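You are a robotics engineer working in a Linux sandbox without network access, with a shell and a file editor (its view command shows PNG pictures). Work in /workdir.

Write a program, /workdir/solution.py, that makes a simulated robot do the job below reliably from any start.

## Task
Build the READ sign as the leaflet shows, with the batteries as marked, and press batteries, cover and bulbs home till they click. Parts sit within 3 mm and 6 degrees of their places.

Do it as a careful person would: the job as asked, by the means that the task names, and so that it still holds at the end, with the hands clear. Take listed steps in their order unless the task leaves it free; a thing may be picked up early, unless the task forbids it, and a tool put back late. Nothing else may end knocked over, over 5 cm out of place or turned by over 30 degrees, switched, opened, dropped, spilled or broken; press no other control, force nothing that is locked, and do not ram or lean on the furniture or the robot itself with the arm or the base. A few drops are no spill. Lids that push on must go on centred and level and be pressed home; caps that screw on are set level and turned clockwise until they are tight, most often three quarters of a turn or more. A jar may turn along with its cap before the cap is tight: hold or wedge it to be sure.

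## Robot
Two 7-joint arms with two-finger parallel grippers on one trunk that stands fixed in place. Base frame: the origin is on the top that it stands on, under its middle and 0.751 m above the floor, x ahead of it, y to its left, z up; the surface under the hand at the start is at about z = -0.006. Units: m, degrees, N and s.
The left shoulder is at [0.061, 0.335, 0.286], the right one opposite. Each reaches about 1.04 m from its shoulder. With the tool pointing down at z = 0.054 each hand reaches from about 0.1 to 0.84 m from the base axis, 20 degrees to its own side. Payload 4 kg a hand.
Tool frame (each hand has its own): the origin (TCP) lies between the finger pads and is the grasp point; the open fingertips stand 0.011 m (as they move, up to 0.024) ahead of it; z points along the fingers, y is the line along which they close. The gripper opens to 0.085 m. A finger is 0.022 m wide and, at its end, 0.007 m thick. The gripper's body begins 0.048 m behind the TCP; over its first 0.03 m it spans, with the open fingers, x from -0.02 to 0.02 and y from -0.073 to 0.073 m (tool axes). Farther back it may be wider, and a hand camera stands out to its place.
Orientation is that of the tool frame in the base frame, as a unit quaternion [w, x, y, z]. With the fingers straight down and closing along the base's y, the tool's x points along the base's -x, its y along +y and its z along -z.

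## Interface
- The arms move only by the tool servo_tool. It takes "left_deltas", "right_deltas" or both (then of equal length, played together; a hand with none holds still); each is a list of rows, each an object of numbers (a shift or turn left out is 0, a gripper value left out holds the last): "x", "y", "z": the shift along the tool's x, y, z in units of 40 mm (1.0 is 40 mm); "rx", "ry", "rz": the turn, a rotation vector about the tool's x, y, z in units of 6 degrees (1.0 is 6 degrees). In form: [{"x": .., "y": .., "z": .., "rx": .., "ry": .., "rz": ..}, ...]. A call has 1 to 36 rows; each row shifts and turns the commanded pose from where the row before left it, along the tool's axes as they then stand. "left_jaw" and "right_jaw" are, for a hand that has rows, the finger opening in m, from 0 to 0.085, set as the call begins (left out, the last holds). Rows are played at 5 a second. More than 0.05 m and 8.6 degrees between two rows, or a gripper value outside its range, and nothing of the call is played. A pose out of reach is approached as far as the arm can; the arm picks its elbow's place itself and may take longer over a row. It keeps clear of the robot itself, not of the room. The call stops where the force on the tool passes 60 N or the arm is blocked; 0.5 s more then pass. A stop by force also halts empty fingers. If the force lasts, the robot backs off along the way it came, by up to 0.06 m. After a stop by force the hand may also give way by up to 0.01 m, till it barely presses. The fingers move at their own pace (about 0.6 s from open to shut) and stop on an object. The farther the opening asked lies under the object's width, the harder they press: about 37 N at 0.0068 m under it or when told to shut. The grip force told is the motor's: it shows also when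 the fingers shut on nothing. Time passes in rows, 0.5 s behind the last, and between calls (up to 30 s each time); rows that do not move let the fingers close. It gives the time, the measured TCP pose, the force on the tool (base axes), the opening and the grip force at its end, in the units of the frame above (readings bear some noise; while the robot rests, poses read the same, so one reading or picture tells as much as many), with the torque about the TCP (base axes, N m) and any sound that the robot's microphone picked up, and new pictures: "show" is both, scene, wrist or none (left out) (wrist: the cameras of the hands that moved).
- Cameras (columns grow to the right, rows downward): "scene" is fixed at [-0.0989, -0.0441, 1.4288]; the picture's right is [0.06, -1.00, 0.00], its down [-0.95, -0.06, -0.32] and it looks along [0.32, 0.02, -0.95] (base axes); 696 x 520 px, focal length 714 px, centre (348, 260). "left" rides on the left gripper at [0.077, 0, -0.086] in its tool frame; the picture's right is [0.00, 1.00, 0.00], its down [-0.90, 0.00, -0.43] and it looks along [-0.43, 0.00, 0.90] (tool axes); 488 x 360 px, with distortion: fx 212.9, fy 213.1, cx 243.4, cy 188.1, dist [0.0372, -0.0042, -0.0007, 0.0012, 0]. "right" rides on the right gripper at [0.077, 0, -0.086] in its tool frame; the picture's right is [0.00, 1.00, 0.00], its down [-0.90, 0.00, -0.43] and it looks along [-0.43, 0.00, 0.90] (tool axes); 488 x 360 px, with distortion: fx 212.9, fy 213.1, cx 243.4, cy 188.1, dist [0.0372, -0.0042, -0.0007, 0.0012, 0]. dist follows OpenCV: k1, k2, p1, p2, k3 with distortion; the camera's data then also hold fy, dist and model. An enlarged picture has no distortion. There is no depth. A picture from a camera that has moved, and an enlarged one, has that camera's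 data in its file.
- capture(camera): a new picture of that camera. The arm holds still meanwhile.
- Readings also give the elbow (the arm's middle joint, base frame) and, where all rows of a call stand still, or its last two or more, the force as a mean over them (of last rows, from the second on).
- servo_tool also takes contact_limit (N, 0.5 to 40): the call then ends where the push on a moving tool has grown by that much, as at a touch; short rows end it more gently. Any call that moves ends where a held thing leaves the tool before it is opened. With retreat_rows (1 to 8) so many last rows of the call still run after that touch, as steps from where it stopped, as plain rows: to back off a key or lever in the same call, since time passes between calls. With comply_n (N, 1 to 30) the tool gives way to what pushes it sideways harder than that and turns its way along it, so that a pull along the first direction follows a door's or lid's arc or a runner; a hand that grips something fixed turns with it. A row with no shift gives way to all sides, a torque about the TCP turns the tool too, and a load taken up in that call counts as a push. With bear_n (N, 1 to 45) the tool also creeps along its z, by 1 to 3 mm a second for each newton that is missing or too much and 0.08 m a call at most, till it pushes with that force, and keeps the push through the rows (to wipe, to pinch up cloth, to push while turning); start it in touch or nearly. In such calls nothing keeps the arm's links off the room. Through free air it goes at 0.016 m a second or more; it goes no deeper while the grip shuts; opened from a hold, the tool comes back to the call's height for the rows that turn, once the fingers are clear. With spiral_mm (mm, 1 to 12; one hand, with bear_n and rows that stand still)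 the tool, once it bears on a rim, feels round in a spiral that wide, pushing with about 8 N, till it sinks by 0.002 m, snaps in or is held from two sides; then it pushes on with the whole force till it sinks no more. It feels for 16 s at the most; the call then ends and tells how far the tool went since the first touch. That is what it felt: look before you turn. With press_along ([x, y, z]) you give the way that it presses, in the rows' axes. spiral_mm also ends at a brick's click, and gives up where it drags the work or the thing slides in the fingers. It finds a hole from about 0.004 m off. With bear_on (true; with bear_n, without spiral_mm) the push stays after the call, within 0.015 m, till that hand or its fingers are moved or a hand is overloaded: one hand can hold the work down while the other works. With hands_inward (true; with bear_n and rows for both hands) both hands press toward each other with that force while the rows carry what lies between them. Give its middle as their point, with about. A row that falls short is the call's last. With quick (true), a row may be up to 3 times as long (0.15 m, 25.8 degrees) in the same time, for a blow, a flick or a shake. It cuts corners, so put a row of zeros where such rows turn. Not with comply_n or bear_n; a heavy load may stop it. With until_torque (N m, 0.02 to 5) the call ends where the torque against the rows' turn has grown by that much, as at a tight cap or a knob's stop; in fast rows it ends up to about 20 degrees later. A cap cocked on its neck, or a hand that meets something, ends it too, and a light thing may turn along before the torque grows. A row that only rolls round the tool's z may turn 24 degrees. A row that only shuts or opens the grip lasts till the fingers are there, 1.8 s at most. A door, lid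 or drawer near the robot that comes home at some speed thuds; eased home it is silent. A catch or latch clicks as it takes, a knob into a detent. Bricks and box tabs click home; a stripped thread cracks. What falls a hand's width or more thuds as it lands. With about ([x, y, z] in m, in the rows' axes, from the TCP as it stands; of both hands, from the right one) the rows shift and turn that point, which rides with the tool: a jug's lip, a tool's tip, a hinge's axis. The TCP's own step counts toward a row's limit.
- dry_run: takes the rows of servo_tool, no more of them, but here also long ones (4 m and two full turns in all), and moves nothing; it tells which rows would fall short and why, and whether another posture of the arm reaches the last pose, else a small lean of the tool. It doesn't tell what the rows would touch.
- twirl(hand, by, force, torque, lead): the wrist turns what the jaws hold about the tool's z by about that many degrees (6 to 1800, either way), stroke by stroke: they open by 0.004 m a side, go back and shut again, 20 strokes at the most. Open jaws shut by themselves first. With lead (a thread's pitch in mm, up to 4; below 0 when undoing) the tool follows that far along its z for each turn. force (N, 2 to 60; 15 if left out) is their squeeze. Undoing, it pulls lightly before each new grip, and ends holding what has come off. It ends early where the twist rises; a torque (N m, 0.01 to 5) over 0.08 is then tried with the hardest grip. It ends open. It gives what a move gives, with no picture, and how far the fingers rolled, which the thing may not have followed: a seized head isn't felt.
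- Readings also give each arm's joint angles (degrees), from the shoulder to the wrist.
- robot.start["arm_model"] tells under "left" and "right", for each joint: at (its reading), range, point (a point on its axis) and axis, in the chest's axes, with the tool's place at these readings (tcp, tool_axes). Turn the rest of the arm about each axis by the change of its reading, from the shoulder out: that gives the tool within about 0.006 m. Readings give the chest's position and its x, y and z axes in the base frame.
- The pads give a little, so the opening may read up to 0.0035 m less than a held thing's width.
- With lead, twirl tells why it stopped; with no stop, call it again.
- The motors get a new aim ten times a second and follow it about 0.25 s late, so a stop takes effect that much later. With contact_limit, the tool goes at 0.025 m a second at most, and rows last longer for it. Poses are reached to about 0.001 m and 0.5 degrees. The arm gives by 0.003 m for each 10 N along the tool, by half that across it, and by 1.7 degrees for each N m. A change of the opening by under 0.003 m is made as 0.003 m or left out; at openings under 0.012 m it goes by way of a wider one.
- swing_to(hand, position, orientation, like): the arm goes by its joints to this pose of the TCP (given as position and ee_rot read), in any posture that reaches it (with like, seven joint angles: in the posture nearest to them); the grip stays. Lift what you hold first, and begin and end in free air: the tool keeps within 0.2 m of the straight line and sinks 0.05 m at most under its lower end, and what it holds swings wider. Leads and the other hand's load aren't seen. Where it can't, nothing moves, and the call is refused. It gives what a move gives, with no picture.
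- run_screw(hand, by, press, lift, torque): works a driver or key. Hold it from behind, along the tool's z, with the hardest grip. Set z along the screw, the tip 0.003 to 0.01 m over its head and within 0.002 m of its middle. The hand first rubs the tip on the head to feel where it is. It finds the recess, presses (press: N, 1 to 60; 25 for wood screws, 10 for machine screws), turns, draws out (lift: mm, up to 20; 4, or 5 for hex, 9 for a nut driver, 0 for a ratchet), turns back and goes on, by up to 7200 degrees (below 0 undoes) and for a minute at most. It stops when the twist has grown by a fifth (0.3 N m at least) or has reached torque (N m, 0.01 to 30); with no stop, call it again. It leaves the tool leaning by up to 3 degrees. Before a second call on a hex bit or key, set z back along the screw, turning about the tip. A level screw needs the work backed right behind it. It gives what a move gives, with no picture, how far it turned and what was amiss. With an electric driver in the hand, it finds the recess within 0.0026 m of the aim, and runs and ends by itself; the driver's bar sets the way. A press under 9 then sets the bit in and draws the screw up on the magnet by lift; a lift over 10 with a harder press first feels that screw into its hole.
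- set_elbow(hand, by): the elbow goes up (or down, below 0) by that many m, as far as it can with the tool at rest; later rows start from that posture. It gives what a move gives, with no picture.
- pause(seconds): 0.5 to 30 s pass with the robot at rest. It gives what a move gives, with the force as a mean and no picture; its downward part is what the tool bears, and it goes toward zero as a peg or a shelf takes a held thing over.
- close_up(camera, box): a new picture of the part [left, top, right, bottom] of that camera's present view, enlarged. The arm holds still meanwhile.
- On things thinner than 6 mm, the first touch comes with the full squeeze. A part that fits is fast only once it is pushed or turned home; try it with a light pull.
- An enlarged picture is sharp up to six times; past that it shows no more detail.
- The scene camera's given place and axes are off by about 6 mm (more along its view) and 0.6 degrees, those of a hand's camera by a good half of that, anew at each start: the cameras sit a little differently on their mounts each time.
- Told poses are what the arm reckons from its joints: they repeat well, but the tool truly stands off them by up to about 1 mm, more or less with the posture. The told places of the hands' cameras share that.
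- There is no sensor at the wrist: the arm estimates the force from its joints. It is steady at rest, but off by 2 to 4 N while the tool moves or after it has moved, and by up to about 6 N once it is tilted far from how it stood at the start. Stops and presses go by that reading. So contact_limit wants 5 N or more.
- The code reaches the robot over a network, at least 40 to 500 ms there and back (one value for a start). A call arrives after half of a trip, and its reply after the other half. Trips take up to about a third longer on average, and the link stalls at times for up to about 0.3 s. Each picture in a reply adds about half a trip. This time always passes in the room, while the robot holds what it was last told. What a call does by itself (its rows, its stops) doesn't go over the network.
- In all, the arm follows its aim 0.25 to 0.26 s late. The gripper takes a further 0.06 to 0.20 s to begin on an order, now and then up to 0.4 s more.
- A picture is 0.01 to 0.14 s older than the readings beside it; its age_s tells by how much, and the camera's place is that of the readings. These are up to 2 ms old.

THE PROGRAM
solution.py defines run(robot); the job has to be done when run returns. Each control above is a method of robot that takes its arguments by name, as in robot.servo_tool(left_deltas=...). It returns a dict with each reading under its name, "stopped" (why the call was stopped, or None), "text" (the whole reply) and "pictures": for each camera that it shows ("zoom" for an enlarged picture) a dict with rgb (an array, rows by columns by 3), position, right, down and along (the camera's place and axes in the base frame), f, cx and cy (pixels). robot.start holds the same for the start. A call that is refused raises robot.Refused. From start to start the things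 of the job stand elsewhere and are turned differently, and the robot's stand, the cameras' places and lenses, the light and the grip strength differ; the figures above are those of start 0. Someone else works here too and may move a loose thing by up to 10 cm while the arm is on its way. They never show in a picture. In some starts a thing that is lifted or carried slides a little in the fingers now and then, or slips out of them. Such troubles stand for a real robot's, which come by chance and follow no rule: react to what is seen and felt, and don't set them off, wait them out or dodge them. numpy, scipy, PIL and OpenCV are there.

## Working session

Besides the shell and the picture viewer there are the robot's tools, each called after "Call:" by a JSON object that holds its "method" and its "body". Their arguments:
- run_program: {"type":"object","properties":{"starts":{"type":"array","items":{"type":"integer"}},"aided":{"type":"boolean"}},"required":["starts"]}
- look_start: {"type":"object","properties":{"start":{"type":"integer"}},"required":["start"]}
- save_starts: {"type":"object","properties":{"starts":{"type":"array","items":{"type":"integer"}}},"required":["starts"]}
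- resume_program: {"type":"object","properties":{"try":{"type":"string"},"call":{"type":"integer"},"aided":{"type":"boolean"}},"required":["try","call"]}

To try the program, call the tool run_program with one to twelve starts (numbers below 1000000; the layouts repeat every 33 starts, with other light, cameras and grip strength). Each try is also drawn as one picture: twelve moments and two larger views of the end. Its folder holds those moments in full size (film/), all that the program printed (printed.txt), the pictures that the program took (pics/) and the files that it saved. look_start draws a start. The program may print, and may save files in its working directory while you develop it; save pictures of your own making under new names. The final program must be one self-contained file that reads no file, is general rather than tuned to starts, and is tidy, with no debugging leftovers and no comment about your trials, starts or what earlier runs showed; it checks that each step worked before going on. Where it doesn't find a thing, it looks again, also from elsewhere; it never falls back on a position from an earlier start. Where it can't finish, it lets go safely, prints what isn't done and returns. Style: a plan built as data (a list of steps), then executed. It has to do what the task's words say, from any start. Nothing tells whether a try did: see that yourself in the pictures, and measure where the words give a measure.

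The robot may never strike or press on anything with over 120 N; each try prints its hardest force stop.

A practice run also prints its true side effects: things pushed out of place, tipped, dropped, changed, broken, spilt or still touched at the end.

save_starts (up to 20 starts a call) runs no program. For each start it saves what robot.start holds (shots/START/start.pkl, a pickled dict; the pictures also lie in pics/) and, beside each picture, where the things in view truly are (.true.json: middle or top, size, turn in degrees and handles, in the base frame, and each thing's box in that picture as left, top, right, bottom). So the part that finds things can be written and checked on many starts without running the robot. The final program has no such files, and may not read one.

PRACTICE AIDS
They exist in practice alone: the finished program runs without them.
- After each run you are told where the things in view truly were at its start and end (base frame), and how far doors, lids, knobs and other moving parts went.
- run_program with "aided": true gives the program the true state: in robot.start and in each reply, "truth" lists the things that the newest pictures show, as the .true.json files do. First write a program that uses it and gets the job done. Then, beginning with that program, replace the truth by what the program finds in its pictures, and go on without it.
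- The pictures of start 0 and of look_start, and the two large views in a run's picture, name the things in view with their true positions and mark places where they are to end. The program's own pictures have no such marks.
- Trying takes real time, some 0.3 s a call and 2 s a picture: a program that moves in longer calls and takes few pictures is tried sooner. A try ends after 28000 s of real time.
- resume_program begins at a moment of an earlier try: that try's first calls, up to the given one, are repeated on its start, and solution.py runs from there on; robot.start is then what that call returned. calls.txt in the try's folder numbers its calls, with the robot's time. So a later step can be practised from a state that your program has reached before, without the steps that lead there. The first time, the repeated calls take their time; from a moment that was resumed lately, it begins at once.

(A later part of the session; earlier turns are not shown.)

```bash
cd /workdir && cat src/47_finding.py src/48_plan.py src/75_lookout.py
```

```text
# ---------------------------------------------------------------- finding parts in pictures

def area_under(image, stencil):
    return image[stencil].sum()


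def areas_under(image, stencil):
    """The same, coarsely, with the stencil's middle on each fourth pixel of the image."""
    image, stencil = (cv2.resize(np.float32(full), None, fx=0.25, fy=0.25, interpolation=cv2.INTER_AREA)
                      for full in (image, stencil))
    return 16 * cv2.filter2D(image, -1, stencil, borderType=cv2.BORDER_CONSTANT)


class Patch:
    """The surroundings of a place in one view, small, to try a part's silhouette against."""
    SIZE = 192
    FRINGE = np.ones((33, 33), np.uint8)

    def __init__(self, view, kind, centre, screens):
        self.view, self.kind, self.centre, eye = view, kind, centre, place_of(view.camera)
        camera = pose(eye, shortest_turn(view.camera[:3, 2], centre - eye) @ axes_of(view.camera))
        self.from_base = inverse(camera)
        half = 1.15 * kind.radius + 0.012
        self.focus = (self.SIZE - 1) / 2 / half * norm(centre - eye)
        across = np.linspace(-half, half, self.SIZE)
        points = apply(camera, np.stack(np.broadcast_arrays(across, across[:, None], norm(centre - eye)), -1))
        self.pixels = np.float32(view.project(points))
        coarse = points[2::4, 2::4] - eye
        coarse *= np.minimum(1, (centre[2] + 0.004 - eye[2]) / np.minimum(coarse[..., 2:], -1e-6)).clip(0.5)
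        clear = in_sight(eye, eye + coarse, screens + view.screens, 0)
        self.seen = np.uint8(view.shows(self.pixels) & clear.repeat(4, 0).repeat(4, 1))
        self.share_seen = self.seen[np.hypot(across, across[:, None]) < kind.radius].mean()
        self.masks = [self.seen * cv2.remap(view.mask(colour), self.pixels, None, cv2.INTER_LINEAR)
                      for colour in kind.colours]
        self.coloured = np.sum(self.masks, 0)

    def flat(self, local):
        """Columns and rows of points in the patch's own camera frame."""
        return self.focus * local[:, :2] / local[:, 2:] + (self.SIZE - 1) / 2

    def painted(self, frame, number):
        """The part's silhouette, filled with a number for each piece."""
        seen_at, canvas = self.from_base @ frame, np.zeros_like(self.seen)
        for piece in far_to_near(self.kind.pieces, seen_at):
            paint(canvas, self.flat(piece.points @ seen_at[:3, :3].T + seen_at[:3, 3]), number(piece))
        return canvas

    def overlap(self, frame, area=area_under):
        """The areas that the silhouette and the colours near it have in common, and in all."""
        canvas = self.painted(frame, lambda piece: [None, *self.kind.colours].index(piece.colour))
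        fringe = (cv2.dilate(canvas, self.FRINGE) > 0) & (canvas == 0)
        return np.array([sum(area(mask, canvas == i + 1) for i, mask in enumerate(self.masks)),
                         area(self.seen, canvas > 0) + area(self.coloured, fringe)])

    def share_shown(self, frame):
        """How much of the part's silhouette nothing hides."""
        return self.seen[self.painted(frame, lambda piece: 1) > 0].mean()

    def bare_wood(self, frame):
        """Where the part's bare back should show: the area that looks like wood, less the area that doesn't."""
        back = self.painted(frame, lambda piece: int(piece.back_only)) * self.seen
        return np.sum(back * (2 * likeness(self.view.colours_at(self.pixels), "wood") - 1))


def match(patches, frame):
    """How well a pose explains the patches, from 0 to 1."""
    common, total = sum(patch.overlap(frame) for patch in patches)
    return common / (total + 60)


def best_places(patches, places, orientations):
    """For each orientation, the pose at the place where it matches best; and roughly its match."""
    cells = [np.int32(patch.flat(apply(patch.from_base, places)) / 4 + 0.625).clip(0, patch.SIZE // 4 - 1).T
             for patch in patches]
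    for axes in orientations:
        common, total = sum(patch.overlap(pose(patch.centre, axes), areas_under)[:, rows, columns]
                            for patch, (columns, rows) in zip(patches, cells))
        scores = common / (total + 0.1 * total.max() + 60)
        yield pose(places[scores.argmax()], axes), scores.max()


def climb(patches, frame, steps):
    """The best matching pose nearby, by ever smaller steps; and its match."""
    kind, best = patches[0].kind, match(patches, frame)
    moves = np.diag([kind.radius] * 3 + [80] * 3)[:5 if kind.is_round else 6]
    for step, tried in [(steps[-1] / 2, moves[:3])] + [(step, moves) for step in steps]:
        for _ in range(6):
            before = best
            for move in np.vstack([tried, -tried]):
                nearby = nudged(frame, step * move)
                if (score := match(patches, nearby)) > best:
                    frame, best = nearby, score
            if best < before + 0.002:
                break
    return frame, best


def distinct(kind, found, count, angle):
    """The best of a list of (pose, match) that are turned this far from each other."""
    chosen = []
    for frame, score in sorted(found, key=lambda pair: -pair[1]):
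        if all(gap(kind.nearest_alike(frame, other), other)[1] > angle for other, _ in chosen):
            chosen.append((frame, score))
            if len(chosen) == count:
                break
    return chosen


def search_poses(patches, centre, orientations):
    """Well matching poses near a place, starting from these orientations; each with its match."""
    kind = patches[0].kind
    starts = distinct(kind, [(frame, match(patches, frame)) for frame in pose(centre, orientations)], 8, 35)
    rough = distinct(kind, [climb(patches, frame, (0.2, 0.1)) for frame, _ in starts], 4, 15)
    return [climb(patches, frame, (0.05, 0.025)) for frame, _ in rough]


def resting_orientations(kind):
    return np.vstack([turn(Z, ALL_ROUND) @ axes for axes, _ in kind.rests])


def all_orientations(kind):
    spins = turn(Z, np.arange(0, 360 / len(kind.spins), 24))
    return (shortest_turn(Z, sphere(1, 110)[1:])[:, None] @ spins).reshape(-1, 3, 3)


def blob_rays(view, kind, known):
    """Directions in which a view shows a kind's colours, other than on the known (pieces, pose)."""
    mask = np.uint8(sum(view.mask(colour) for colour in kind.colours) > 0.5)
    taken = np.zeros_like(mask)
    for pieces, frame in known:
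        for piece in pieces:
            local = apply(inverse(view.camera) @ frame, piece.points)
            if piece.colour in kind.colours and local[:, 2].min() > 0.02:
                paint(taken, view.pixels(local), 1)
    mask[cv2.dilate(taken, view.kernel(0.003)) > 0] = 0
    mask = cv2.morphologyEx(mask, cv2.MORPH_OPEN, view.kernel(0.006))
    _, _, stats, middles = cv2.connectedComponentsWithStats(mask)
    large = stats[1:, cv2.CC_STAT_AREA] > view.kernel(0.3 * kind.radius).size
    return view.rays(middles[1:][large])


def crossings(views, kind, known):
    """Places where two views agree on a blob of a kind's colours, the surest first."""
    rays = [(place_of(view.camera), ray) for view in views for ray in blob_rays(view, kind, known)]
    found = []
    for (eye, ray), (other_eye, other_ray) in itertools.combinations(rays, 2):
        if norm(eye - other_eye) > 0.03 and angle_between(ray, other_ray) > 8:
            reach = np.linalg.lstsq(np.c_[ray, -other_ray], other_eye - eye, rcond=None)[0]
            a, b = eye + reach[0] * ray, other_eye + reach[1] * other_ray
            if reach.min() > 0.08 and norm(a - b) < 0.3 * kind.radius:
                found.append((norm(a - b), (a + b) / 2))
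    return [place for _, place in sorted(found, key=lambda crossing: crossing[0])]


@dataclass
class Fit:
    """A thing's exact pose, with the numbers of its outline's points that lie on an edge and that should."""
    pose: np.ndarray
    hits: np.ndarray
    wanted: np.ndarray

    @property
    def share(self):
        return self.hits.sum() / max(self.wanted.sum(), 20)

    @property
    def support(self):
        return self.hits.sum() - 0.6 * self.wanted.sum()


CAMERA_SPREAD = [0.0004] * 3  # how far a camera may be from its told place
SLIDE_SPREAD = [0.003, 0.003, 1]


def part_spread(kind):
    return [0.005, 0.005, 0.005, 10, 10, 1e-6 if kind.is_round else 10]


def fit_part(views, kind, frame, screens, reaches=(0.004, 0.0025, 0.0015, 0.001)):
    """A part's pose from its outline in two or more views."""
    from_base = inverse(np.array([view.camera for view in views]))
    change, hits, wanted = fit_outlines(
        [(view, kind.pieces, screens + view.screens) for view in views],
        lambda x: shifted(from_base @ nudged(frame, x), x[6:].reshape(-1, 3)),
        np.array(part_spread(kind) + CAMERA_SPREAD * len(views)), reaches)
    return Fit(nudged(frame, change), hits, wanted)


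def fit_held(close, wide, kind, tool, expected, sign, screens):
    """Fits of a held part and of the sign, from a close and a wide view of each station; the holding hand's first."""
    pads, count = tool @ pose(0.015 * Z), len(close)
    skew = 3 if kind.is_round else 0.3
    spread = np.r_[0.003, 0.0001, 0.003, skew, 6, skew, SLIDE_SPREAD, 0.001,
                   [0.0001] * 3, CAMERA_SPREAD * (count - 1)]
    from_base = inverse(np.array([view.camera for view in close + wide]))
    patches = [Patch(view, kind, place_of(expected), screens) for view in close]
    results = []
    for start in (expected, climb(patches, expected, (0.1, 0.05, 0.025))[0]):
        held = inverse(pads) @ start
        own = [solid.within(start).grown(0.001) for solid in kind.solids]

        def seen_at(x):
            frames = np.repeat([nudged(pads, x) @ held, shifted(slid(sign, x[6:]), x[9] * Z)], count, 0)
            return shifted(from_base @ frames, np.tile(x[10:].reshape(count, 3), (2, 1)))

        change, hits, wanted = fit_outlines(
            [(view, kind.pieces, screens + view.screens) for view in close]
            + [(view, DECK_MARKS, screens + own + view.screens) for view in wide],
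            seen_at, spread, (0.005, 0.003, 0.002, 0.0012, 0.0008))
        results.append((Fit(nudged(pads, change) @ held, hits[:count], wanted[:count]),
                        Fit(slid(sign, change[6:]), hits[count:], wanted[count:])))
    as_expected, after_sliding = results
    return after_sliding if after_sliding[0].support > as_expected[0].support + 8 else as_expected


# ---------------------------------------------------------------- the plan

@dataclass(eq=False)
class Seat:
    """Where a part of this kind belongs, in the sign's frame."""
    kind: Kind
    pose: np.ndarray


def battery_seats():
    """The labels have both plus poles toward the last letter."""
    return [Seat(BATTERY, pose(cradle + 0.007 * Z, turn(X, 90))) for cradle in CRADLES]


def letter_seats(letters):
    return [Seat(LETTERS[letter], pose(slot + 0.035 * Z, turn(Z, -90) @ turn(X, 90)))
            for letter, slot in zip("READ", SLOTS) if letter in letters]


def bulb_seats(*colours):
    return [Seat(BULBS[colour], pose(socket + 0.014 * Z))
            for colour, socket in zip(np.repeat(list(BULBS), 2), SOCKETS) if colour in colours]


# The leaflet's steps; within a step the order is free.
PLAN = [battery_seats(),
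        [Seat(COVER, pose([0.05, 0, DECK + 0.01]))],
        letter_seats("RE"),
        letter_seats("AD"),
        bulb_seats("pink", "yellow"),
        bulb_seats("teal", "purple")]


# ---------------------------------------------------------------- looking round

class Lookout:
    """Keeps what is known of the bench true, with the hands' cameras."""
    SIDES = np.array([[-0.4, 0.6, 1], [-0.4, -0.6, 1], [0.6, 0, 1]])
    # Rounds of rows over the bench: the x looked at, the camera's lean along x, and the ys.
    ROUNDS = [[(0.02, -0.45, np.linspace(-0.42, 0.45, 7)), (0.02, 0.15, np.linspace(0.52, -0.49, 8))],
              [(0.22, -1.3, np.linspace(-0.6, 0.6, 9)), (-0.2, 0.4, np.linspace(0.6, -0.6, 9))]]

    def __init__(self, rig):
        """Find the sign, and with its help how the cameras sit on their mounts and see colours."""
        self.rig, self.bench = rig, Bench(find_sign(rig), rig.stand())
        found = [pair for hand in HANDS for pair in calibration_views(rig, hand, self.bench.sign, self.unsure_space())]
        sign, rig.mount_error = solve_mounts(found, self.bench.sign)
        rig.tint = {hand: tint_of([view for view, _ in found if view.hand == hand], sign) for hand in HANDS}
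        self.bench, self.is_sign_lost = Bench(sign, rig.stand()), False

    def unsure_space(self):
        """What to keep out of while some part may be anywhere."""
        return self.bench.solids() + [WORK_AREA.within(self.bench.frame)]

    def face(self, points, toward, distance, solids, unlike=()):
        """Bring the nearer hand's camera, or else the other's, to see the points; tells which, if any."""
        hands = HANDS if points[:, 1].mean() > 0 else HANDS[::-1]
        return next((hand for hand in hands if self.rig.look(hand, points, toward, distance, solids, unlike)), None)

    def views_round(self, points, distance, solids, areas):
        """Pictures of each area, from three sides of the points."""
        views, directions = [], []
        for toward in self.SIDES:
            if hand := self.face(points, toward, distance, solids, directions):
                directions.append(self.rig.eye(hand) - points.mean(0))
                views += [self.rig.picture(hand, area) for area in areas]
        return [views[i::len(areas)] for i in range(len(areas))]

    def survey(self, rows):
        frame, views = self.bench.frame, []
        for x, lean, ys in rows:
            for y in ys:
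                points = apply(frame, combinations([x - 0.2, x, x + 0.2], [y - 0.1, y + 0.1], [0.04]).T)
                if hand := self.face(points, Z + lean * X, 0.33, self.unsure_space()):
                    views += [self.rig.picture(hand, apply(frame, combinations(xs, [y - 0.18, y + 0.18], [0]).T))
                              for xs in ([x - 0.26, x + 0.08], [x - 0.08, x + 0.28])]
        self.bench.review(views)
        self.bench.discover(views)

    def search_nearby(self):
        """Look for each newly lost part round the place where it last was."""
        for part in self.bench.parts * 2:
            if part.is_newly_lost:
                area = part.last_place * [1, 1, 0] + circle(0.11 + part.kind.radius, 8)
                part.last_place = None
                views, = self.views_round(area + 0.04 * Z, 0.31, self.unsure_space(), [area])
                self.bench.review(views)
                self.bench.discover(views)

    def search_sign(self):
        bench, before = self.bench, self.bench.sign
        area = apply(before, DECK_CORNERS * [2.3, 1.6, 1])
        views, = self.views_round(area, 0.36, self.unsure_space(), [area])
        for sign in [before] + [spot_sign(view, before[2, 3])[0] for view in views]:
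            bench.move_sign(sign)
            if views and bench.track_sign(views):
                self.is_sign_lost = False
                return bench.review(views)
        bench.move_sign(before)
        raise Setback("the sign is not to be seen")

    def search(self, kind):
        """Look further and further, till neither the sign nor a part of this kind is lost."""
        if self.is_sign_lost:
            self.search_sign()
        self.search_nearby()
        for rows in self.ROUNDS:
            if any(part.is_lost and part.kind is kind for part in self.bench.parts):
                self.survey(rows)

    def inspect(self, part):
        """Measure a part and its neighbours from close by."""
        bench, centre, radius = self.bench, place_of(part.pose), part.kind.radius
        top = apply(part.pose, part.kind.points)[:, 2].max()
        points = np.r_[centre[:2], max(centre[2] + 0.015, top - 0.03)] + circle(radius, 6)
        close, wide = self.views_round(points, 0.2, bench.solids(),
                                       [centre + sphere(radius + 0.035, 30), centre + circle(0.2, 8)])
        if len(close) < 2:
            raise Setback(f"no view of the {part.kind.name}")
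        bench.track_sign(wide)
        for other in bench.loose_near(moved_balls(part.pose, part.kind.balls), 0.025, part):
            bench.measure(other, close)
        found = bench.measure(part, close)
        bench.review(wide)
        if not found:
            part.misses += 1
            part.lose(centre if part.misses % 2 else None)
        if not found or any(other.is_newly_lost for other in bench.parts):
            raise Setback(f"the {part.kind.name} or something near it has moved")

    def confirm(self, hand, part):
        """A last glance before the fingers go down: is everything still where it was?"""
        centre = place_of(part.pose)
        close = self.rig.picture(hand, centre + sphere(part.kind.radius + 0.02, 30))
        patch = Patch(close, part.kind, centre, self.bench.solids(part))
        fit = fit_part([close], part.kind, part.pose, self.bench.solids(part))
        aside = norm(np.cross(place_of(fit.pose) - centre, unit(centre - place_of(close.camera))))
        if fit.wanted.sum() > 20 and (fit.share < 0.5 or aside > 0.003) and match([patch], part.pose) < 0.7:
            raise Setback(f"the {part.kind.name} is no longer where it was")
        self.bench.review([self.rig.picture(hand, centre + circle(0.2, 8))])
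        if any(other.is_newly_lost for other in self.bench.parts):
            raise Setback(f"something near the {part.kind.name} has moved")

    def watch(self, holder, points, unlike):
        """Bring the free hand's camera to see the points crosswise to these directions; tells whether it did."""
        rig, centre = self.rig, points.mean(0)
        eyes = eyes_round(centre, [0.22, 0.29, 0.38])
        seen = in_sight(eyes[:, None], points, self.bench.solids() + rig.limb(holder) + rig.stand()).mean(1)
        offsets = eyes - centre
        cost = (12 * (1 - seen) + 8 * norm(offsets) + ((angle_between(offsets, Z) - 50) / 20) ** 2
                + 7 * np.max(unit(offsets) @ unit(np.array(unlike)).T, 1).clip(0) ** 4)
        wake = [solid.within(pose(height * Z)) for solid in rig.limb(holder) for height in (-0.025, 0.025)]
        return rig.look_from(OTHER[holder], points, eyes, cost, self.bench.solids() + wake)

    def locate_held(self, move):
        """Measure how a part sits in the fingers above its seat, and where the sign is."""
        rig, bench, hand, kind = self.rig, self.bench, move.hand, move.part.kind
        expected = rig.tool(hand) @ inverse(move.grip.in_part)
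        points = apply(expected, kind.points)
        low = points[points[:, 2] < points[:, 2].min() + 0.015]
        areas = [np.vstack([points + 0.012 * way for way in (X, Y, Z, -X, -Y, -Z)]),
                 np.r_[points.mean(0)[:2], bench.sign[2, 3] + DECK] + circle(0.095, 8)]
        stations, directions = [], [rig.eye(hand) - low.mean(0)]
        while len(stations) < 2 and self.watch(hand, low[::1 + len(low) // 24], directions):
            directions.append(rig.eye(OTHER[hand]) - low.mean(0))
            stations.append([rig.picture(OTHER[hand], area) for area in areas])
        rig.park(OTHER[hand], bench.solids())
        close, wide = zip([rig.picture(hand, area) for area in areas], *stations)
        fit, sign_fit = fit_held(close, wide, kind, rig.tool(hand), expected, bench.sign, bench.part_solids())
        if sign_fit.share < 0.45:
            self.is_sign_lost = True
            raise Setback("the sign is no longer where it was")
        if fit.share < 0.35:
            raise Setback(f"cannot make out the {kind.name} in the fingers")
        bench.move_sign(sign_fit.pose)
        move.grip.in_part = inverse(kind.nearest_alike(fit.pose, expected)) @ rig.tool(hand)
```

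```bash
cd /workdir && cat src/90_builder.py dev/c147.py; cat /tmp/w.py
```

```text
# ---------------------------------------------------------------- doing the job

class Builder:
    """Works through the plan, one seat at a time, and recovers from setbacks."""
    TOUCH = 7
    HOVER = 0.009  # the height over a seat's rim at which a part is lined up
    TRIES = 16  # for each seat

    def __init__(self, rig):
        self.rig, self.lookout = rig, Lookout(rig)
        self.bench = self.lookout.bench
        self.planner = Planner(rig, self.bench)
        self.carrying = None  # the move of the part in the fingers

    def open_steps(self):
        """The seats that are yet to be filled, step by step."""
        filled = [part.seat for part in self.bench.parts]
        return [seats for step in PLAN if (seats := [seat for seat in step if seat not in filled])]

    def follow_plan(self):
        """Work on the first open step till there is none; tells whether it came to that."""
        tries = {seat: 0 for step in PLAN for seat in step}
        while steps := self.open_steps():
            seat = min(steps[0], key=lambda seat: tries[seat] // 4)
            tries[seat] += 1
            if tries[seat] > self.TRIES:
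                return False
            try:
                self.empty_hands()
                self.work_on(seat)
            except Setback as setback:
                print(f"Setback with the {seat.kind.name}: {setback}")
                self.stand_back()
        return True

    def build(self):
        """Follow the plan, and then check once more on the parts that no click holds."""
        if self.follow_plan():
            for part in self.bench.parts:
                if not part.is_fast:
                    part.seat = None
            self.follow_plan()
        self.finish()

    def work_on(self, seat):
        """Do the next thing toward having a part fast in this seat."""
        bench, kind = self.bench, seat.kind
        self.lookout.search(kind)
        part = self.part_for(seat)
        self.lookout.inspect(part)
        height, clicks = bench.height_in(seat, part), self.rig.clicks
        is_home = height < 0.002 and (not kind.clicks or part.presses >= 2)
        if not is_home:
            if np.isfinite(height) and part.presses < 2:
                self.press(part, seat)
            elif move := self.planner.move_into(part, seat):
                self.pick(move)
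                clicks = self.rig.clicks
                self.insert(move)
            else:
                return self.make_way(part, seat)
        if is_home or kind.clicks and self.rig.clicks > clicks:
            part.seat, part.pose = seat, bench.home(seat)

    def part_for(self, seat):
        """The part that is in a seat already, or else the handiest of its kind that is in none."""
        bench = self.bench
        others = [other for step in PLAN for other in step if other.kind is seat.kind and other is not seat]
        parts = [part for part in bench.parts if part.kind is seat.kind and part.is_loose
                 and all(np.isinf(bench.height_in(other, part)) for other in others)]
        if not parts:
            raise Setback("it is nowhere to be seen")
        return min(parts, key=lambda part: (bench.height_in(seat, part),
                                            gap(part.pose, bench.home(seat))[0] + 0.02 * len(part.tried_grips)))

    def make_way(self, part, seat):
        """Lay a part where it is easier to take, or clear away what hinders it, or drag it into the open."""
        planner = self.planner
        move = planner.move_halfway(part, seat)
        suspects = [] if move else planner.obstacles(part, seat) + [part]
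        for suspect in suspects:
            if suspect is not part:
                self.lookout.inspect(suspect)
            if move := planner.move_aside(suspect):
                break
        if move:
            self.pick(move)
            self.lay_down(move)
        else:
            self.drag(min(suspects, key=lambda suspect: len(suspect.tried_grips)))

    # Carrying.

    def pick(self, move):
        rig, part, hand, grip = self.rig, move.part, move.hand, move.grip
        _, raised, *_, start = way_out(grip.tool)
        part.tried_grips.append(grip.tool)
        rig.park(OTHER[hand], self.bench.solids())
        rig.hold(hand, jaw=grip.opening)
        rig.go(hand, start, self.bench.solids())
        self.lookout.confirm(hand, part)
        if rig.glide(hand, raised, 0.005, contact_limit=self.TOUCH):
            rig.glide(hand, grip.tool, 0.003, contact_limit=self.TOUCH)
        if gap(rig.tool(hand), grip.tool)[0] > 0.0025:
            raise Setback("the fingers met something on their way down")
        rig.hold(hand, 2, jaw=0)
        if rig.jaw(hand) < grip.width / 2:
            rig.hold(hand, jaw=grip.opening)
            raise Setback("the fingers missed it")
        part.pose, part.is_carried, self.carrying = None, True, move
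        rig.load[hand] = moved_balls(inverse(grip.in_part), part.kind.balls)
        for target in (raised, start):
            rig.glide(hand, target, 0.005)
            self.check_grip()

    def check_grip(self):
        rig, move = self.rig, self.carrying
        if rig.state["stopped"]:
            rig.hold(move.hand, 2)
        if rig.jaw(move.hand) < 0.006:
            move.part.lose(place_of(rig.tool(move.hand) @ inverse(move.grip.in_part)))
            self.carrying, rig.load[move.hand] = None, NO_LOAD
            raise Setback(f"the {move.part.kind.name} slipped out of the fingers")

    def lower(self, move):
        """Lower the held part till it touches; tells how far above its goal it is then."""
        rig, hand, level = self.rig, move.hand, (move.goal @ move.grip.in_part)[2, 3]
        rig.glide(hand, shifted(rig.aim[hand], (level - rig.tool(hand)[2, 3] - 0.002) * Z), 0.0015,
                  contact_limit=self.TOUCH - 1)
        self.check_grip()
        return rig.tool(hand)[2, 3] - level

    def let_go(self, move):
        rig, part, hand = self.rig, move.part, move.hand
        part.pose, part.is_carried, part.presses = rig.tool(hand) @ inverse(move.grip.in_part), False, 0
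        self.carrying = None
        rig.release(hand, max(move.grip.width, rig.jaw(hand)) + RELEASE)
        rig.withdraw(hand, self.bench.solids())

    def lay_down(self, move):
        self.rig.go(move.hand, shifted(move.goal @ move.grip.in_part, ABOVE * Z), self.bench.solids())
        self.lower(move)
        self.let_go(move)

    # Fitting.

    def line_up(self, move):
        """Bring the held part to hover right above its seat, by what the cameras see of both."""
        rig, hand, kind = self.rig, move.hand, move.part.kind
        for looks in range(4):
            goal = self.planner.goal_for(move, *self.planner.seat_goals(move.seat), 0.4 * kind.engaged)
            if goal is None:
                raise Setback("it does not go into its seat the way that it is held")
            move.goal = goal
            hover = shifted(goal @ move.grip.in_part, (kind.entry + self.HOVER) * Z)
            distance, angle = gap(rig.tool(hand), hover)
            if distance > 0.015 or angle > 15:
                rig.withdraw(hand, self.bench.solids())
                rig.go(hand, shifted(goal @ move.grip.in_part, ABOVE * Z), self.bench.solids())
            rig.glide(hand, hover, 0.003, contact_limit=2 * self.TOUCH)
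            self.check_grip()
            if looks and distance < 0.004 and angle < 4:
                return
            self.lookout.locate_held(move)
            rig.load[hand] = moved_balls(inverse(move.grip.in_part), kind.balls)
        raise Setback("it does not keep still in the fingers")

    def insert(self, move):
        rig, hand, kind, clicks = self.rig, move.hand, move.part.kind, self.rig.clicks
        for attempt in range(3):
            self.line_up(move)
            height = self.lower(move)
            if height > kind.engaged and attempt:
                before = rig.tool(hand)[2, 3]
                rig.bear(hand, 6, 2, spiral_mm=2)
                height += rig.tool(hand)[2, 3] - before
            if height < kind.engaged or rig.clicks > clicks:
                break
        else:
            raise Setback("it does not find its way into the seat")
        if rig.clicks == clicks:
            rig.press_home(hand, (14, 24, 33, 33) if kind.clicks else (8,))
        self.let_go(move)

    def touch(self, hand, tool):
        """Set the shut fingertips down on something."""
        self.rig.park(OTHER[hand], self.bench.solids())
        self.rig.hold(hand, jaw=0)
        self.rig.go(hand, shifted(tool, ABOVE * Z), self.bench.solids())
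        self.rig.glide(hand, shifted(tool, -0.002 * Z), 0.002, contact_limit=self.TOUCH - 1)

    def lift_off(self, hand):
        """Rise from what was pressed; part of the first move only takes the push off."""
        above = shifted(self.rig.tool(hand), ABOVE * Z)
        if not self.rig.glide(hand, above, 0.008):
            self.rig.glide(hand, above, 0.008)

    def press(self, part, seat):
        """Press a part home with the fingertips, harder and harder till it clicks."""
        rig, clicks = self.rig, self.rig.clicks
        part.pose = self.bench.home(seat)
        hand, tool = self.planner.press(part)
        self.touch(hand, tool)
        rig.press_home(hand, (20, 33, 45, 45, 45) if part.kind.clicks else (15,))
        if part.kind.clicks and rig.clicks == clicks:
            rig.glide(hand, shifted(rig.tool(hand), -0.018 * Z), 0.001)
        part.presses += 1
        self.lift_off(hand)

    def drag(self, part):
        hand, tool, shift = self.planner.drag(part)
        part.tried_grips.append(tool)
        self.touch(hand, tool)
        self.rig.bear(hand, 5, 12, shift)
        part.pose = shifted(part.pose, shift / 2)
        self.lift_off(hand)

    # Getting out of trouble.

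    def empty_hands(self):
        """Lay down what is still in the fingers."""
        if move := self.carrying:
            rig, planner = self.rig, self.planner
            rig.hold(move.hand, 2)
            self.check_grip()
            goal = planner.goal_for(move, *planner.spare_goals(move.part, place_of(rig.tool(move.hand))))
            move.goal = move.grip.tool @ inverse(move.grip.in_part) if goal is None else goal
            self.lay_down(move)

    def stand_back(self):
        """Bring both hands out into the open, and the empty ones out of the way."""
        for hand in HANDS + HANDS[:1]:
            with suppress(Setback):
                self.rig.withdraw(hand, self.bench.solids())
                if not len(self.rig.load[hand]):
                    self.rig.park(hand, self.bench.solids())

    def finish(self):
        """Let go of everything, if need be right below the hand, and stand back."""
        with suppress(Setback):
            self.empty_hands()
        if move := self.carrying:
            with suppress(Setback):
                self.lower(move)
                self.let_go(move)
        self.stand_back()


def run(robot):
    try:
        builder = Builder(Rig(robot))
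    except Setback as setback:
        print(f"Nothing is done: {setback}")
        return
    builder.build()
    missing = [seat.kind.name for step in builder.open_steps() for seat in step]
    print("Not done: " + ", ".join(missing) if missing else "The sign is built.")
exec(open('dev/load.py').read())
name,rig,_=snap('038_start147',29,None,False); name,pl,a=snap('038_start147',28,None,False); bench=pl.bench; part=a[0].part
def V(n,h,jaw):
    f='/workdir/runs/037_start147/pics/%d_zoom.png'%n; j=json.load(open(f[:-4]+'.json')); C=Rig.told_camera(j); tool=C@inverse(rig.mount[h])
    v=View(h,np.float32(cv2.imread(f)[...,::-1]/255/rig.tint[h]),j['f'],np.array([j['cx'],j['cy']])-.5,C@rig.mount_error[h],[s.within(tool) for s in gripper_solids(jaw)]+rig.stand()); v.tool=tool; return v
exec(open('dev/c147.py').read())
print(json.load(open('/workdir/runs/037_start147/pics/237_zoom.json')).keys())
views=[V(n,'right',.02) for n in (237,241,244)]
c=crossings(views,COVER,[])[:3]; print(np.array(c)*1e3)
part.is_carried=False; part.pose=None; bench.discover(views); print(part.pose)
ok=bench.measure(part,views); T=part.pose; print(ok,T)
ims=[]
for roll in (0,180):
    f=fit_part(views,COVER,T@pose(axes=turn(Y,roll)),bench.solids(part)); print(roll,f.hits,f.wanted,f.support); ims+=[draw(v,[(COVER.pieces,f.pose)],1) for v in views]
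mont(ims,3)
```

```bash
cd /workdir && cat src/70_bench.py src/80_planner.py
```

```text
# ---------------------------------------------------------------- what is known of the bench

@dataclass(eq=False)
class Part:
    kind: Kind
    pose: np.ndarray = None  # None while it is carried or its place is unknown
    seat: Seat = None
    is_carried: bool = False
    last_place: np.ndarray = None  # where to look for it first while it is lost
    tried_grips: list = field(default_factory=list)
    alarms: int = 0  # how often it seemed from afar to be gone
    misses: int = 0  # how often a close look did not find it
    presses: int = 0  # how often it was pressed hard since it was last let go

    @property
    def is_lost(self):
        return self.pose is None and not self.is_carried

    @property
    def is_newly_lost(self):
        return self.is_lost and self.last_place is not None

    @property
    def is_loose(self):
        return self.pose is not None and self.seat is None

    @property
    def is_fast(self):
        return self.seat is not None and self.kind.clicks

    def lose(self, place):
        self.pose, self.seat, self.is_carried, self.last_place = None, None, False, place


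class Bench:
    """The furniture, the sign and the parts, as last seen."""
    POOR, FAIR, GOOD = 0.3, 0.5, 0.85

    def __init__(self, sign, stand):
        self.frame, self.sign, self.stand = sign, sign, stand
        self.parts = sorted((Part(seat.kind) for step in PLAN for seat in step), key=lambda part: -part.kind.radius)

    def home(self, seat):
        return self.sign @ seat.pose

    def height_in(self, seat, part):
        """How far a part has yet to go down in a seat; infinite if it is not in it."""
        home = self.home(seat)
        offset = place_of(part.pose) - place_of(home)
        is_in = (norm(offset[:2]) < 0.003 and -0.0025 < offset[2] < part.kind.engaged
                 and gap(part.kind.nearest_alike(part.pose, home), home)[1] < part.kind.askew)
        return offset[2] if is_in else np.inf

    def move_sign(self, sign):
        self.sign = sign
        for part in self.parts:
            if part.seat:
                part.pose = self.home(part.seat)

    def placed(self, without=None):
        return [part for part in self.parts if part.pose is not None and part is not without]

    def solids(self, without=None):
        return ([solid.within(self.frame) for solid in FURNITURE] + [solid.within(self.sign) for solid in SIGN_SOLIDS]
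                + self.part_solids(without))

    def part_solids(self, without=None):
        return [solid.within(part.pose) for part in self.placed(without) for solid in part.kind.solids]

    def loose_near(self, balls, distance, without):
        """The loose parts within a distance of these balls."""
        return [part for part in self.placed(without) if part.is_loose
                and clearance(balls, [solid.within(part.pose) for solid in part.kind.solids]) < distance]

    def is_free(self, points, without):
        """Whether the middle of a part can be at a point."""
        bulk = ([solid.within(self.frame) for solid in [*FLOORS, BULB_RACK, *SHELF, SHIRT]]
                + [BASE.within(self.sign)] + [solid.grown(-0.005) for solid in self.stand] + self.part_solids(without))
        return ((WORK_AREA.within(self.frame).distance(points) < 0)
                & np.all([solid.distance(points) > 0.002 for solid in bulk], 0))

    def may_be_shirt(self, kind, frame):
        """Whether a fold of the shirt could pass for a part there."""
        shirt = [solid.within(self.frame) for solid in (SHIRT, SLEEVE)]
        return "purple" in kind.colours and clearance(moved_balls(frame, kind.balls), shirt) < 0.01

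    def settled(self, kind, frame):
        """A measured pose, made level where it nearly is, and lifted out of the ground."""
        axes = axes_of(frame)
        upward = max(np.vstack([axes.T, -axes.T]), key=lambda axis: axis[2])
        if norm(upward - Z) * norm(np.cross(kind.points @ axes.T, unit(np.cross(upward, Z)))).max() < 0.002:
            axes = shortest_turn(upward, Z) @ axes
        if kind.is_round:
            axes = turn(Z, heading(axes[:, 2])) @ turn(Y, angle_between(axes[:, 2], Z))
        points = apply(inverse(self.frame) @ pose(place_of(frame), axes), kind.points)
        sunk = max(-floor.distance(points).min() for floor in FLOORS)
        return pose(place_of(frame) + np.clip(sunk, 0, 0.002) * Z, axes)

    def patches(self, part, views, centre):
        """Patches from up to three places, from the views that show most of the part's colours here."""
        screens, chosen = self.solids(part), {}
        patches = {view: Patch(view, part.kind, centre, screens) for view in views if view.shows(view.project(centre))}
        for view in sorted(patches, key=lambda view: -patches[view].coloured.sum() * patches[view].share_seen ** 2):
            if all(gap(view.camera, other.camera)[0] > 0.03 for other in chosen):
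                chosen[view] = patches[view]
        return list(chosen.values())[:3]

    def candidates(self, part, views, centre):
        """Poses of a part near a place, with their matches: as it last lay, as it can rest, or any other way."""
        kind, patches = part.kind, self.patches(part, views, centre)
        area = sum(patch.coloured.sum() for patch in patches)
        if len(patches) < 2 or area < 1500:
            return []
        found = search_poses(patches, centre, resting_orientations(kind))
        if part.pose is not None:
            found.append(climb(patches, part.pose, (0.1, 0.05, 0.025)))
        frame, score = max(found, key=lambda pair: pair[1])
        if score > 0.4 and (score < self.GOOD or kind.is_round):
            found += search_poses(patches, place_of(frame), all_orientations(kind))
        if kind in LETTERS.values() and area > 4000 and max(score for _, score in found) < 0.75:
            found += self.poses_off_centre(part, views, patches)
        return distinct(kind, [(frame, score) for frame, score in found
                               if score > self.FAIR and self.is_free(place_of(frame), part)], 4, 15)

    def poses_off_centre(self, part, views, patches):
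        """More poses with their matches, farther off: a letter on its face shows its colour mostly at the foot."""
        kind = part.kind
        places = patches[0].centre + kind.radius * combinations(*[np.linspace(-0.8, 0.8, 17)] * 3).T
        places = np.vstack([patches[0].centre, places[self.is_free(places, part)]])
        orientations = np.vstack([resting_orientations(kind), all_orientations(kind)])
        starts = distinct(kind, best_places(patches, places, orientations[orientations[:, 2, 2] < 0.2]), 8, 25)
        return [climb(self.patches(part, views, place_of(frame)) or patches, frame, (0.1, 0.05, 0.025))
                for frame, _ in starts]

    def cover_starts(self, frames):
        """Poses to try for the cover: its silhouette hardly tells which way up it is, and shadows widen it."""
        level = pose(np.r_[place_of(frames[0])[:2], self.frame[2, 3] + 0.01], turn(Z, heading(frames[0][:3, 1]) - 90))
        return ([frame @ pose(axes=turn(Y, roll)) for frame in frames for roll in range(0, 360, 30)]
                + [level @ pose([x, y, 0], turn(Y, roll))
                   for x, y, roll in itertools.product(*[[-0.007, 0, 0.007]] * 2, range(0, 360, 90))])

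    def measure(self, part, views):
        """Take a part's exact pose from close views of where it last was; tells whether they show it."""
        areas = [Patch(view, part.kind, place_of(part.pose), []).coloured.sum() for view in views]
        views = [view for view, area in zip(views, areas) if area >= 0.1 * sorted(areas)[-2]]
        found = self.candidates(part, views, place_of(part.pose))
        starts = [frame for frame, score in found if score > found[0][1] - 0.08] + [part.pose]
        if part.kind is COVER:
            starts = self.cover_starts([starts[0], part.pose])
        fits = [fit_part(views, part.kind, frame, self.solids(part)) for frame in starts]
        fits = [fit_part(views, part.kind, frame, self.solids(part))
                for frame, _ in distinct(part.kind, [(fit.pose, fit.support) for fit in fits], 3, 3)]
        patches = self.patches(part, views, place_of(part.pose))
        best = max(fits, default=None,
                   key=lambda fit: fit.support + sum(patch.bare_wood(fit.pose) for patch in patches) / 40)
        is_glossy = part.kind in LETTERS.values()  # seen at a slant, its faces lose their colour
        if best is None or best.share < (0.38 if is_glossy else 0.55):
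            return False
        part.pose = self.settled(part.kind, best.pose)
        return True

    def review(self, views):
        """Count those parts as lost that these views should show and don't."""
        for part in self.parts:
            if part.pose is not None and not part.is_fast and part.alarms < 3:
                centre = place_of(part.pose)
                near = [view for view in views if norm(place_of(view.camera) - centre) < view.focus / 650]
                patches = [patch for patch in self.patches(part, near, centre)
                           if min(patch.share_seen, patch.share_shown(part.pose)) > 0.6]
                if patches and match(patches, part.pose) < self.POOR:
                    part.lose(centre)
                    part.alarms += 1

    def discover(self, views):
        """Look for the lost parts in these views."""
        for part in self.parts:
            if not part.is_lost:
                continue
            known = [(SIGN_COLOURS, self.sign)] + [(other.kind.pieces, other.pose) for other in self.placed()]
            tried, found, best = [], None, 0
            for crossing in crossings(views, part.kind, known):
                above = crossing + np.linspace(ORIGIN, 0.5 * part.kind.radius * Z, 4)
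                centre = above[self.is_free(above, part).argmax()]
                if (best < self.GOOD and self.is_free(centre, part)
                        and all(norm(centre - other) > 0.4 * part.kind.radius for other in tried)):
                    tried.append(centre)
                    for frame, score in self.candidates(part, views, centre):
                        score -= 0.35 * self.may_be_shirt(part.kind, frame)
                        if score > best:
                            found, best = frame, score
            part.pose = found

    def track_sign(self, views):
        """Follow the sign's base, which is loose; tells whether these views show it about where it was."""
        from_base = inverse(np.array([view.camera for view in views]))
        change, hits, wanted = fit_outlines(
            [(view, DECK_MARKS, self.part_solids() + view.screens) for view in views],
            lambda x: shifted(from_base @ slid(self.sign, x), x[3:].reshape(-1, 3)),
            np.array(SLIDE_SPREAD + CAMERA_SPREAD * len(views)), (0.006, 0.003, 0.0015, 0.001))
        if hits.sum() < max(0.6 * wanted.sum(), 60):
            return False
        self.move_sign(slid(self.sign, change))
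        return True


# ---------------------------------------------------------------- choosing grips

RELEASE = 0.005  # how much wider than a part the fingers open to let go of it
ABOVE = 0.04  # from this height the hand comes straight down on its goal
# Room between the open pads and the part, how far the closing pads turn the part, and the cost.
STRAIGHT_GRIPS = [(0.012, 0, 0), (0.008, 0, 0.7), (0.004, 0, 2)]
TURNING_GRIPS = [(0.008 + 0.0009 * abs(twist), twist, abs(twist) / 2) for twist in (-12, 12, -24, 24, -36, 36)]


@dataclass
class Grip:
    """A way to take hold of a part, or a stack of such ways."""
    tool: np.ndarray  # the tool's pose as the fingers close
    in_part: np.ndarray  # the same once they hold the part, in its frame
    width: float
    opening: float

    def __getitem__(self, index):
        return Grip(*(values[index] for values in vars(self).values()))


@dataclass
class Move:
    """Which hand takes a part how, and the pose that it takes it to."""
    part: Part
    hand: str
    grip: Grip
    goal: np.ndarray
    cost: float
    seat: Seat = None  # None where the part is only laid down


def lean_of(tools):
    return angle_between(tools[..., :3, 2], -Z)


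def grips_on(part):
    """Many ways to take hold of a part as it lies, and their costs."""
    styles = np.array(STRAIGHT_GRIPS if part.kind.is_round else STRAIGHT_GRIPS + TURNING_GRIPS)
    style, pitch, flip, aside, depth = combinations(
        range(len(styles)), range(-80, 81, 10), [0, 180],
        [0, -0.0035, 0.0035, -0.0065, 0.0065], [0.0035, 0.005, 0.0075, 0.0095, 0.016])
    spare, twist, cost = styles[style.astype(int)].T
    cost = cost + (aside / 0.0035) ** 2 + (0.007 / depth) ** 2
    found = []
    for pinch in part.kind.pinches:
        centre, across = at(part.pose, pinch.centre), axes_of(part.pose) @ pinch.across
        if abs(across[2]) > 0.72:
            continue
        down = unit(across[2] * across - Z)
        axes = np.stack([np.cross(across, down), across, down], -1) @ turn(Y, pitch) @ turn(Z, flip)
        about_centre = pose(axes=axes) @ pose(np.c_[aside, 0 * aside, depth - fingertip(pinch.width)])
        tools = pose(centre, turn(Z, twist)) @ about_centre
        found.append((tools, inverse(part.pose) @ shifted(about_centre, centre), np.full(len(cost), pinch.width),
                      np.minimum(pinch.width + spare, WIDEST_JAW),
                      cost + pinch.cost + (lean_of(tools) / 40) ** 2 + (across[2] / 0.25) ** 2))
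    *columns, cost = (np.concatenate(column) for column in zip(*found))
    grips = Grip(*columns)
    tries = sum(ramp(distance, 0.03, 0.005) * ramp(angle, 45, 10)
                for distance, angle in (gap(tool, grips.tool) for tool in part.tried_grips))
    return grips, np.where(tries < 2.5, cost + 4 * tries, np.inf)


def way_out(tools):
    """Poses on the way from a grip: straight up a little, then back along the fingers."""
    return [tools] + [shifted(tools, 0.015 * Z) @ pose(-back * Z) for back in (0, 0.016, 0.033, 0.05)]


def way_in(goals):
    """Poses on the way down to a goal."""
    return [shifted(goals, height * Z) for height in np.linspace(ABOVE, 0, 3)]


def crowding(tools, jaws, solids):
    """A cost for how near the hand comes to things; infinite where it would touch them."""
    cost, jaws = np.zeros(len(tools)), np.broadcast_to(jaws, len(tools))
    for jaw in np.unique(jaws):
        for balls, least, ample in ((gripper_balls(jaw), 0.003, 0.014), (finger_balls(jaw), 0.0008, 0.004)):
            rows = (jaws == jaw) & np.isfinite(cost)
            room = clearances(moved_balls(tools[rows], balls), solids, ample)
            cost[rows] += np.where(room.min(1) < least, np.inf, norm(ramp(room, ample, least) ** 2))
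    return cost


def worst_crowding(stages):
    """The greatest crowding of each row over stages of (tools, jaws, solids)."""
    cost = np.zeros(len(stages[0][0]))
    for tools, jaws, solids in stages:
        rows = np.isfinite(cost)
        cost[rows] = np.maximum(cost[rows], crowding(tools[rows], np.broadcast_to(jaws, len(cost))[rows], solids))
    return cost


def cheapest_first(cost, size):
    """The indices of the finite costs, in batches."""
    order = np.argsort(cost, kind="stable")[:np.isfinite(cost).sum()]
    return (order[start:start + size] for start in range(0, len(order), size))


class Planner:
    """Finds grips that suit both the place where a part lies and the place where it is to go."""
    EASY = 13  # the cost up to which a move is not worth improving on

    def __init__(self, rig, bench):
        self.rig, self.bench = rig, bench

    def with_reach(self, cost, stages, hands=HANDS):
        """The costs (hand, row) with the strain of the arm's worst posture over stages of tool poses."""
        strain, rows = np.zeros((len(hands), len(cost))), np.isfinite(cost)
        if rows.any():
            strain[:, rows] = [np.max([self.rig.best_postures(hand, tools[rows], self.bench.solids())[1]
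                                       for tools in stages], 0) for hand in hands]
        shoulders = np.array([[self.rig.arms[hand].shoulder] for hand in hands])
        return cost + strain + 2 * norm(place_of(stages[0]) - shoulders) ** 2

    def surroundings(self, part):
        """What a hand has to keep clear of, but for this part."""
        return self.bench.solids(part) + self.rig.stand() + self.rig.berth()

    def picking_cost(self, part, grips):
        others = self.surroundings(part)
        everything = others + [solid.within(part.pose) for solid in part.kind.solids]
        way = way_out(grips.tool)
        cost = worst_crowding([stage for tools in way
                               for stage in ((tools, grips.width, others), (tools, grips.opening, everything))])
        for width in np.unique(grips.width):
            rows = (grips.width == width) & np.isfinite(cost)
            room = [clearance(moved_balls(grips.in_part[rows], hand_balls(width)), part.kind.solids, 0.001)]
            room += [clearance(moved_balls(tools[rows] @ inverse(grips.in_part[rows]), part.kind.balls),
                               self.bench.solids(part) + self.rig.stand(), 0.001) for tools in way[2:]]
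            cost[rows] += np.where(np.min(room, 0) < -0.001, np.inf, 0)
        return self.with_reach(cost, [way[0], way[-1]])

    def placing_cost(self, part, tools, widths, hands=HANDS):
        others, way = self.surroundings(part), way_in(tools)
        cost = worst_crowding([(tools, widths, others)] + [(stage, widths + RELEASE, others) for stage in way[::-1]])
        return self.with_reach(cost, [way[0], way[-1]], hands)

    @staticmethod
    def leaning_cost(goals, in_part):
        """The cost (grip, goal) of how far the hand leans at the goal."""
        lean = np.degrees(np.arccos(np.clip(-in_part[..., :3, 2] @ goals[:, 2, :3].T, -1, 1)))
        return np.where(lean < 82, (lean / 30) ** 2, np.inf)

    def move(self, part, goals, goal_cost):
        """A good way to take a part to one of the goals; None if there is none."""
        grips, cost = grips_on(part)
        at_goal = np.concatenate([(self.leaning_cost(goals, some) + goal_cost).min(1)
                                  for some in np.array_split(grips.in_part, 20)])
        best, least, patience = None, np.inf, 8
        for batch in cheapest_first(cost + at_goal, 600):
            if patience <= 0 or cost[batch[0]] + at_goal[batch[0]] > least - 1:
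                break
            patience -= best is not None
            some = grips[batch]
            so_far = ((cost[batch] + self.picking_cost(part, some))[..., None]
                      + self.leaning_cost(goals, some.in_part) + goal_cost)
            for pairs in itertools.islice(cheapest_first(so_far.min(0).ravel(), 300), 4):
                i, j = np.unravel_index(pairs, so_far.shape[1:])
                if so_far[:, i, j].min() > least - 0.5:
                    break
                total = so_far[:, i, j] + self.placing_cost(part, goals[j] @ some.in_part[i], some.width[i])
                if total.min() < least:
                    hand, pair = np.unravel_index(total.argmin(), total.shape)
                    least = total.min()
                    best = Move(part, HANDS[hand], some[i[pair]], goals[j[pair]], least)
        return best

    def move_into(self, part, seat):
        """A move into a seat; None if there is none, or if something lies on the seat."""
        swept = np.vstack([moved_balls(frame, part.kind.balls) for frame in way_in(self.bench.home(seat))])
        if self.bench.loose_near(swept, 0.001, part):
            return None
        move = self.move(part, *self.seat_goals(seat))
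        return move and replace(move, seat=seat)

    def move_aside(self, part):
        return self.move(part, *self.spare_goals(part, place_of(part.pose)))

    def move_halfway(self, part, seat):
        """A move to a free spot from where the part goes straight into its seat; None if there is none."""
        goals, cost = self.spare_goals(part, place_of(part.pose))
        moves, lying = [], part.pose
        for _ in range(6):
            if (move := self.move(part, goals, cost)) is None:
                break
            part.pose = self.bench.settled(part.kind, move.goal)
            onward = self.move_into(part, seat)
            part.pose = lying
            if onward:
                moves.append(replace(move, cost=move.cost + onward.cost))
                if onward.cost < self.EASY:
                    break
            cost = cost + [10 * (gap(part.kind.nearest_alike(goal, move.goal), move.goal)[1] < 40) for goal in goals]
        return min(moves, key=lambda move: move.cost, default=None)

    def obstacles(self, part, seat):
        """The loose parts that stand in the way of taking this one or of putting it into its seat."""
        tidied = copy.copy(self.bench)
        tidied.parts = [other for other in self.bench.parts if other is part or not other.is_loose]
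        planner = Planner(self.rig, tidied)
        move = planner.move_into(part, seat) or planner.move_aside(part)
        if move is None:
            return []
        tools = np.array(way_out(move.grip.tool) + way_in(move.goal @ move.grip.in_part))
        swept = np.vstack([*moved_balls(tools, hand_balls(move.grip.opening)),
                           *moved_balls(tools @ inverse(move.grip.in_part), part.kind.balls)])
        return self.bench.loose_near(swept, 0.003, part)

    def goal_for(self, move, goals, goal_cost, leeway=0.0):
        """The best goal for a part that is held already and may be let go this much too high; or None."""
        tools = goals @ move.grip.in_part
        cost = (goal_cost + self.leaning_cost(goals, move.grip.in_part) + gap(move.goal, goals)[1] / 15
                + self.placing_cost(move.part, shifted(tools, leeway * Z), move.grip.width, [move.hand])[0])
        return goals[cost.argmin()] if np.isfinite(cost.min()) else None

    def seat_goals(self, seat):
        """The poses in which a part fills a seat, and their costs."""
        return self.bench.home(seat) @ pose(axes=turn(Z, seat.kind.spins)), np.zeros(len(seat.kind.spins))

    def spare_goals(self, part, near):
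        """Poses in which a part can lie on a free spot of the mat or the table, and their costs."""
        kind, frame = part.kind, self.bench.frame
        things = self.bench.solids(part)[len(FLOORS):] + self.rig.stand()
        spots = combinations(np.arange(-0.2, 0.17, 0.015), np.arange(-0.42, 0.43, 0.02), [0]).T
        headroom = clearance(moved_balls(frame @ pose(spots), np.array([[0, 0, 0.1, 0]])), things, 0.11)
        spot_cost = norm(apply(frame, spots) - near) / 0.1 + 12 * ramp(headroom, 0.11, 0.03) ** 2
        goals, costs = [], []
        for (rest, unhandy), yaw in itertools.product(kind.rests, turn(Z, ALL_ROUND[::2])):
            points = kind.points @ (yaw @ rest).T
            low, high = (spots + points.min(0))[:, :2], (spots + points.max(0))[:, :2]
            on_mat = np.all((low > MAT_LOW + 0.005) & (high < MAT_HIGH - 0.005), 1)
            beside = np.any((high < MAT_LOW - 0.02) | (low > MAT_HIGH + 0.02), 1)
            poses = frame @ pose(spots + (TABLE * beside - points[:, 2].min())[:, None] * Z, yaw @ rest)
            room = clearance(moved_balls(poses, kind.balls[::3]), things, 0.04)
            cost = np.where((on_mat | beside) & (room > 0.01), spot_cost + 8 * ramp(room, 0.04, 0.01) ** 2, np.inf)
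            goals.extend(poses[cost.argmin()] @ pose(axes=turn(Z, kind.spins)))
            costs.extend([cost.min() + unhandy] * len(kind.spins))
        return np.array(goals), np.array(costs)

    def press(self, part):
        """The hand and the tool pose that put the shut fingertips on top of a part."""
        top = place_of(part.pose) + (part.kind.points @ part.pose[2, :3]).max() * Z
        yaw, lean, roll = combinations(ALL_ROUND, [0, -12, 12, -30, 30, -50, 50], [0, 90])
        axes = axes_of(self.bench.sign) @ turn(Z, yaw) @ turn(Y, lean) @ DOWN @ turn(Z, roll)
        lowest = fingertip(0) * Z - [0.009, 0.005, 0] * np.sign(axes[:, 2].round(2))
        tools = pose(top, axes) @ pose(-lowest)
        cost = self.placing_cost(part, tools, 0.0) + np.abs(lean) / 3
        if np.isinf(cost.min()):
            raise Setback(f"no room to press the {part.kind.name}")
        hand, best = np.unravel_index(cost.argmin(), cost.shape)
        return HANDS[hand], tools[best]

    def drag(self, part):
        """The same, with the shift along the bench that gives the part most room."""
        hand, tool = self.press(part)
        things, shifts = self.bench.solids(part)[len(FLOORS):] + self.rig.stand(), circle(0.018, 16)
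        room = sum(clearance(moved_balls(shifted(part.pose, share * shifts + lift * Z), part.kind.balls), things)
                   for share, lift in ((0.3, 0), (0.6, 0), (1, 0), (1, 0.09)))
        starts = shifted(tool, -shifts / 4 * part.kind.is_round)  # a round part rolls along the fingertips
        cost = crowding(starts, 0.0, things) + crowding(shifted(starts, shifts), 0.0, things) - 500 * room
        if np.isinf(cost.min()):
            raise Setback(f"no grip suits the {part.kind.name}")
        return hand, starts[cost.argmin()], shifts[cost.argmin()]
```

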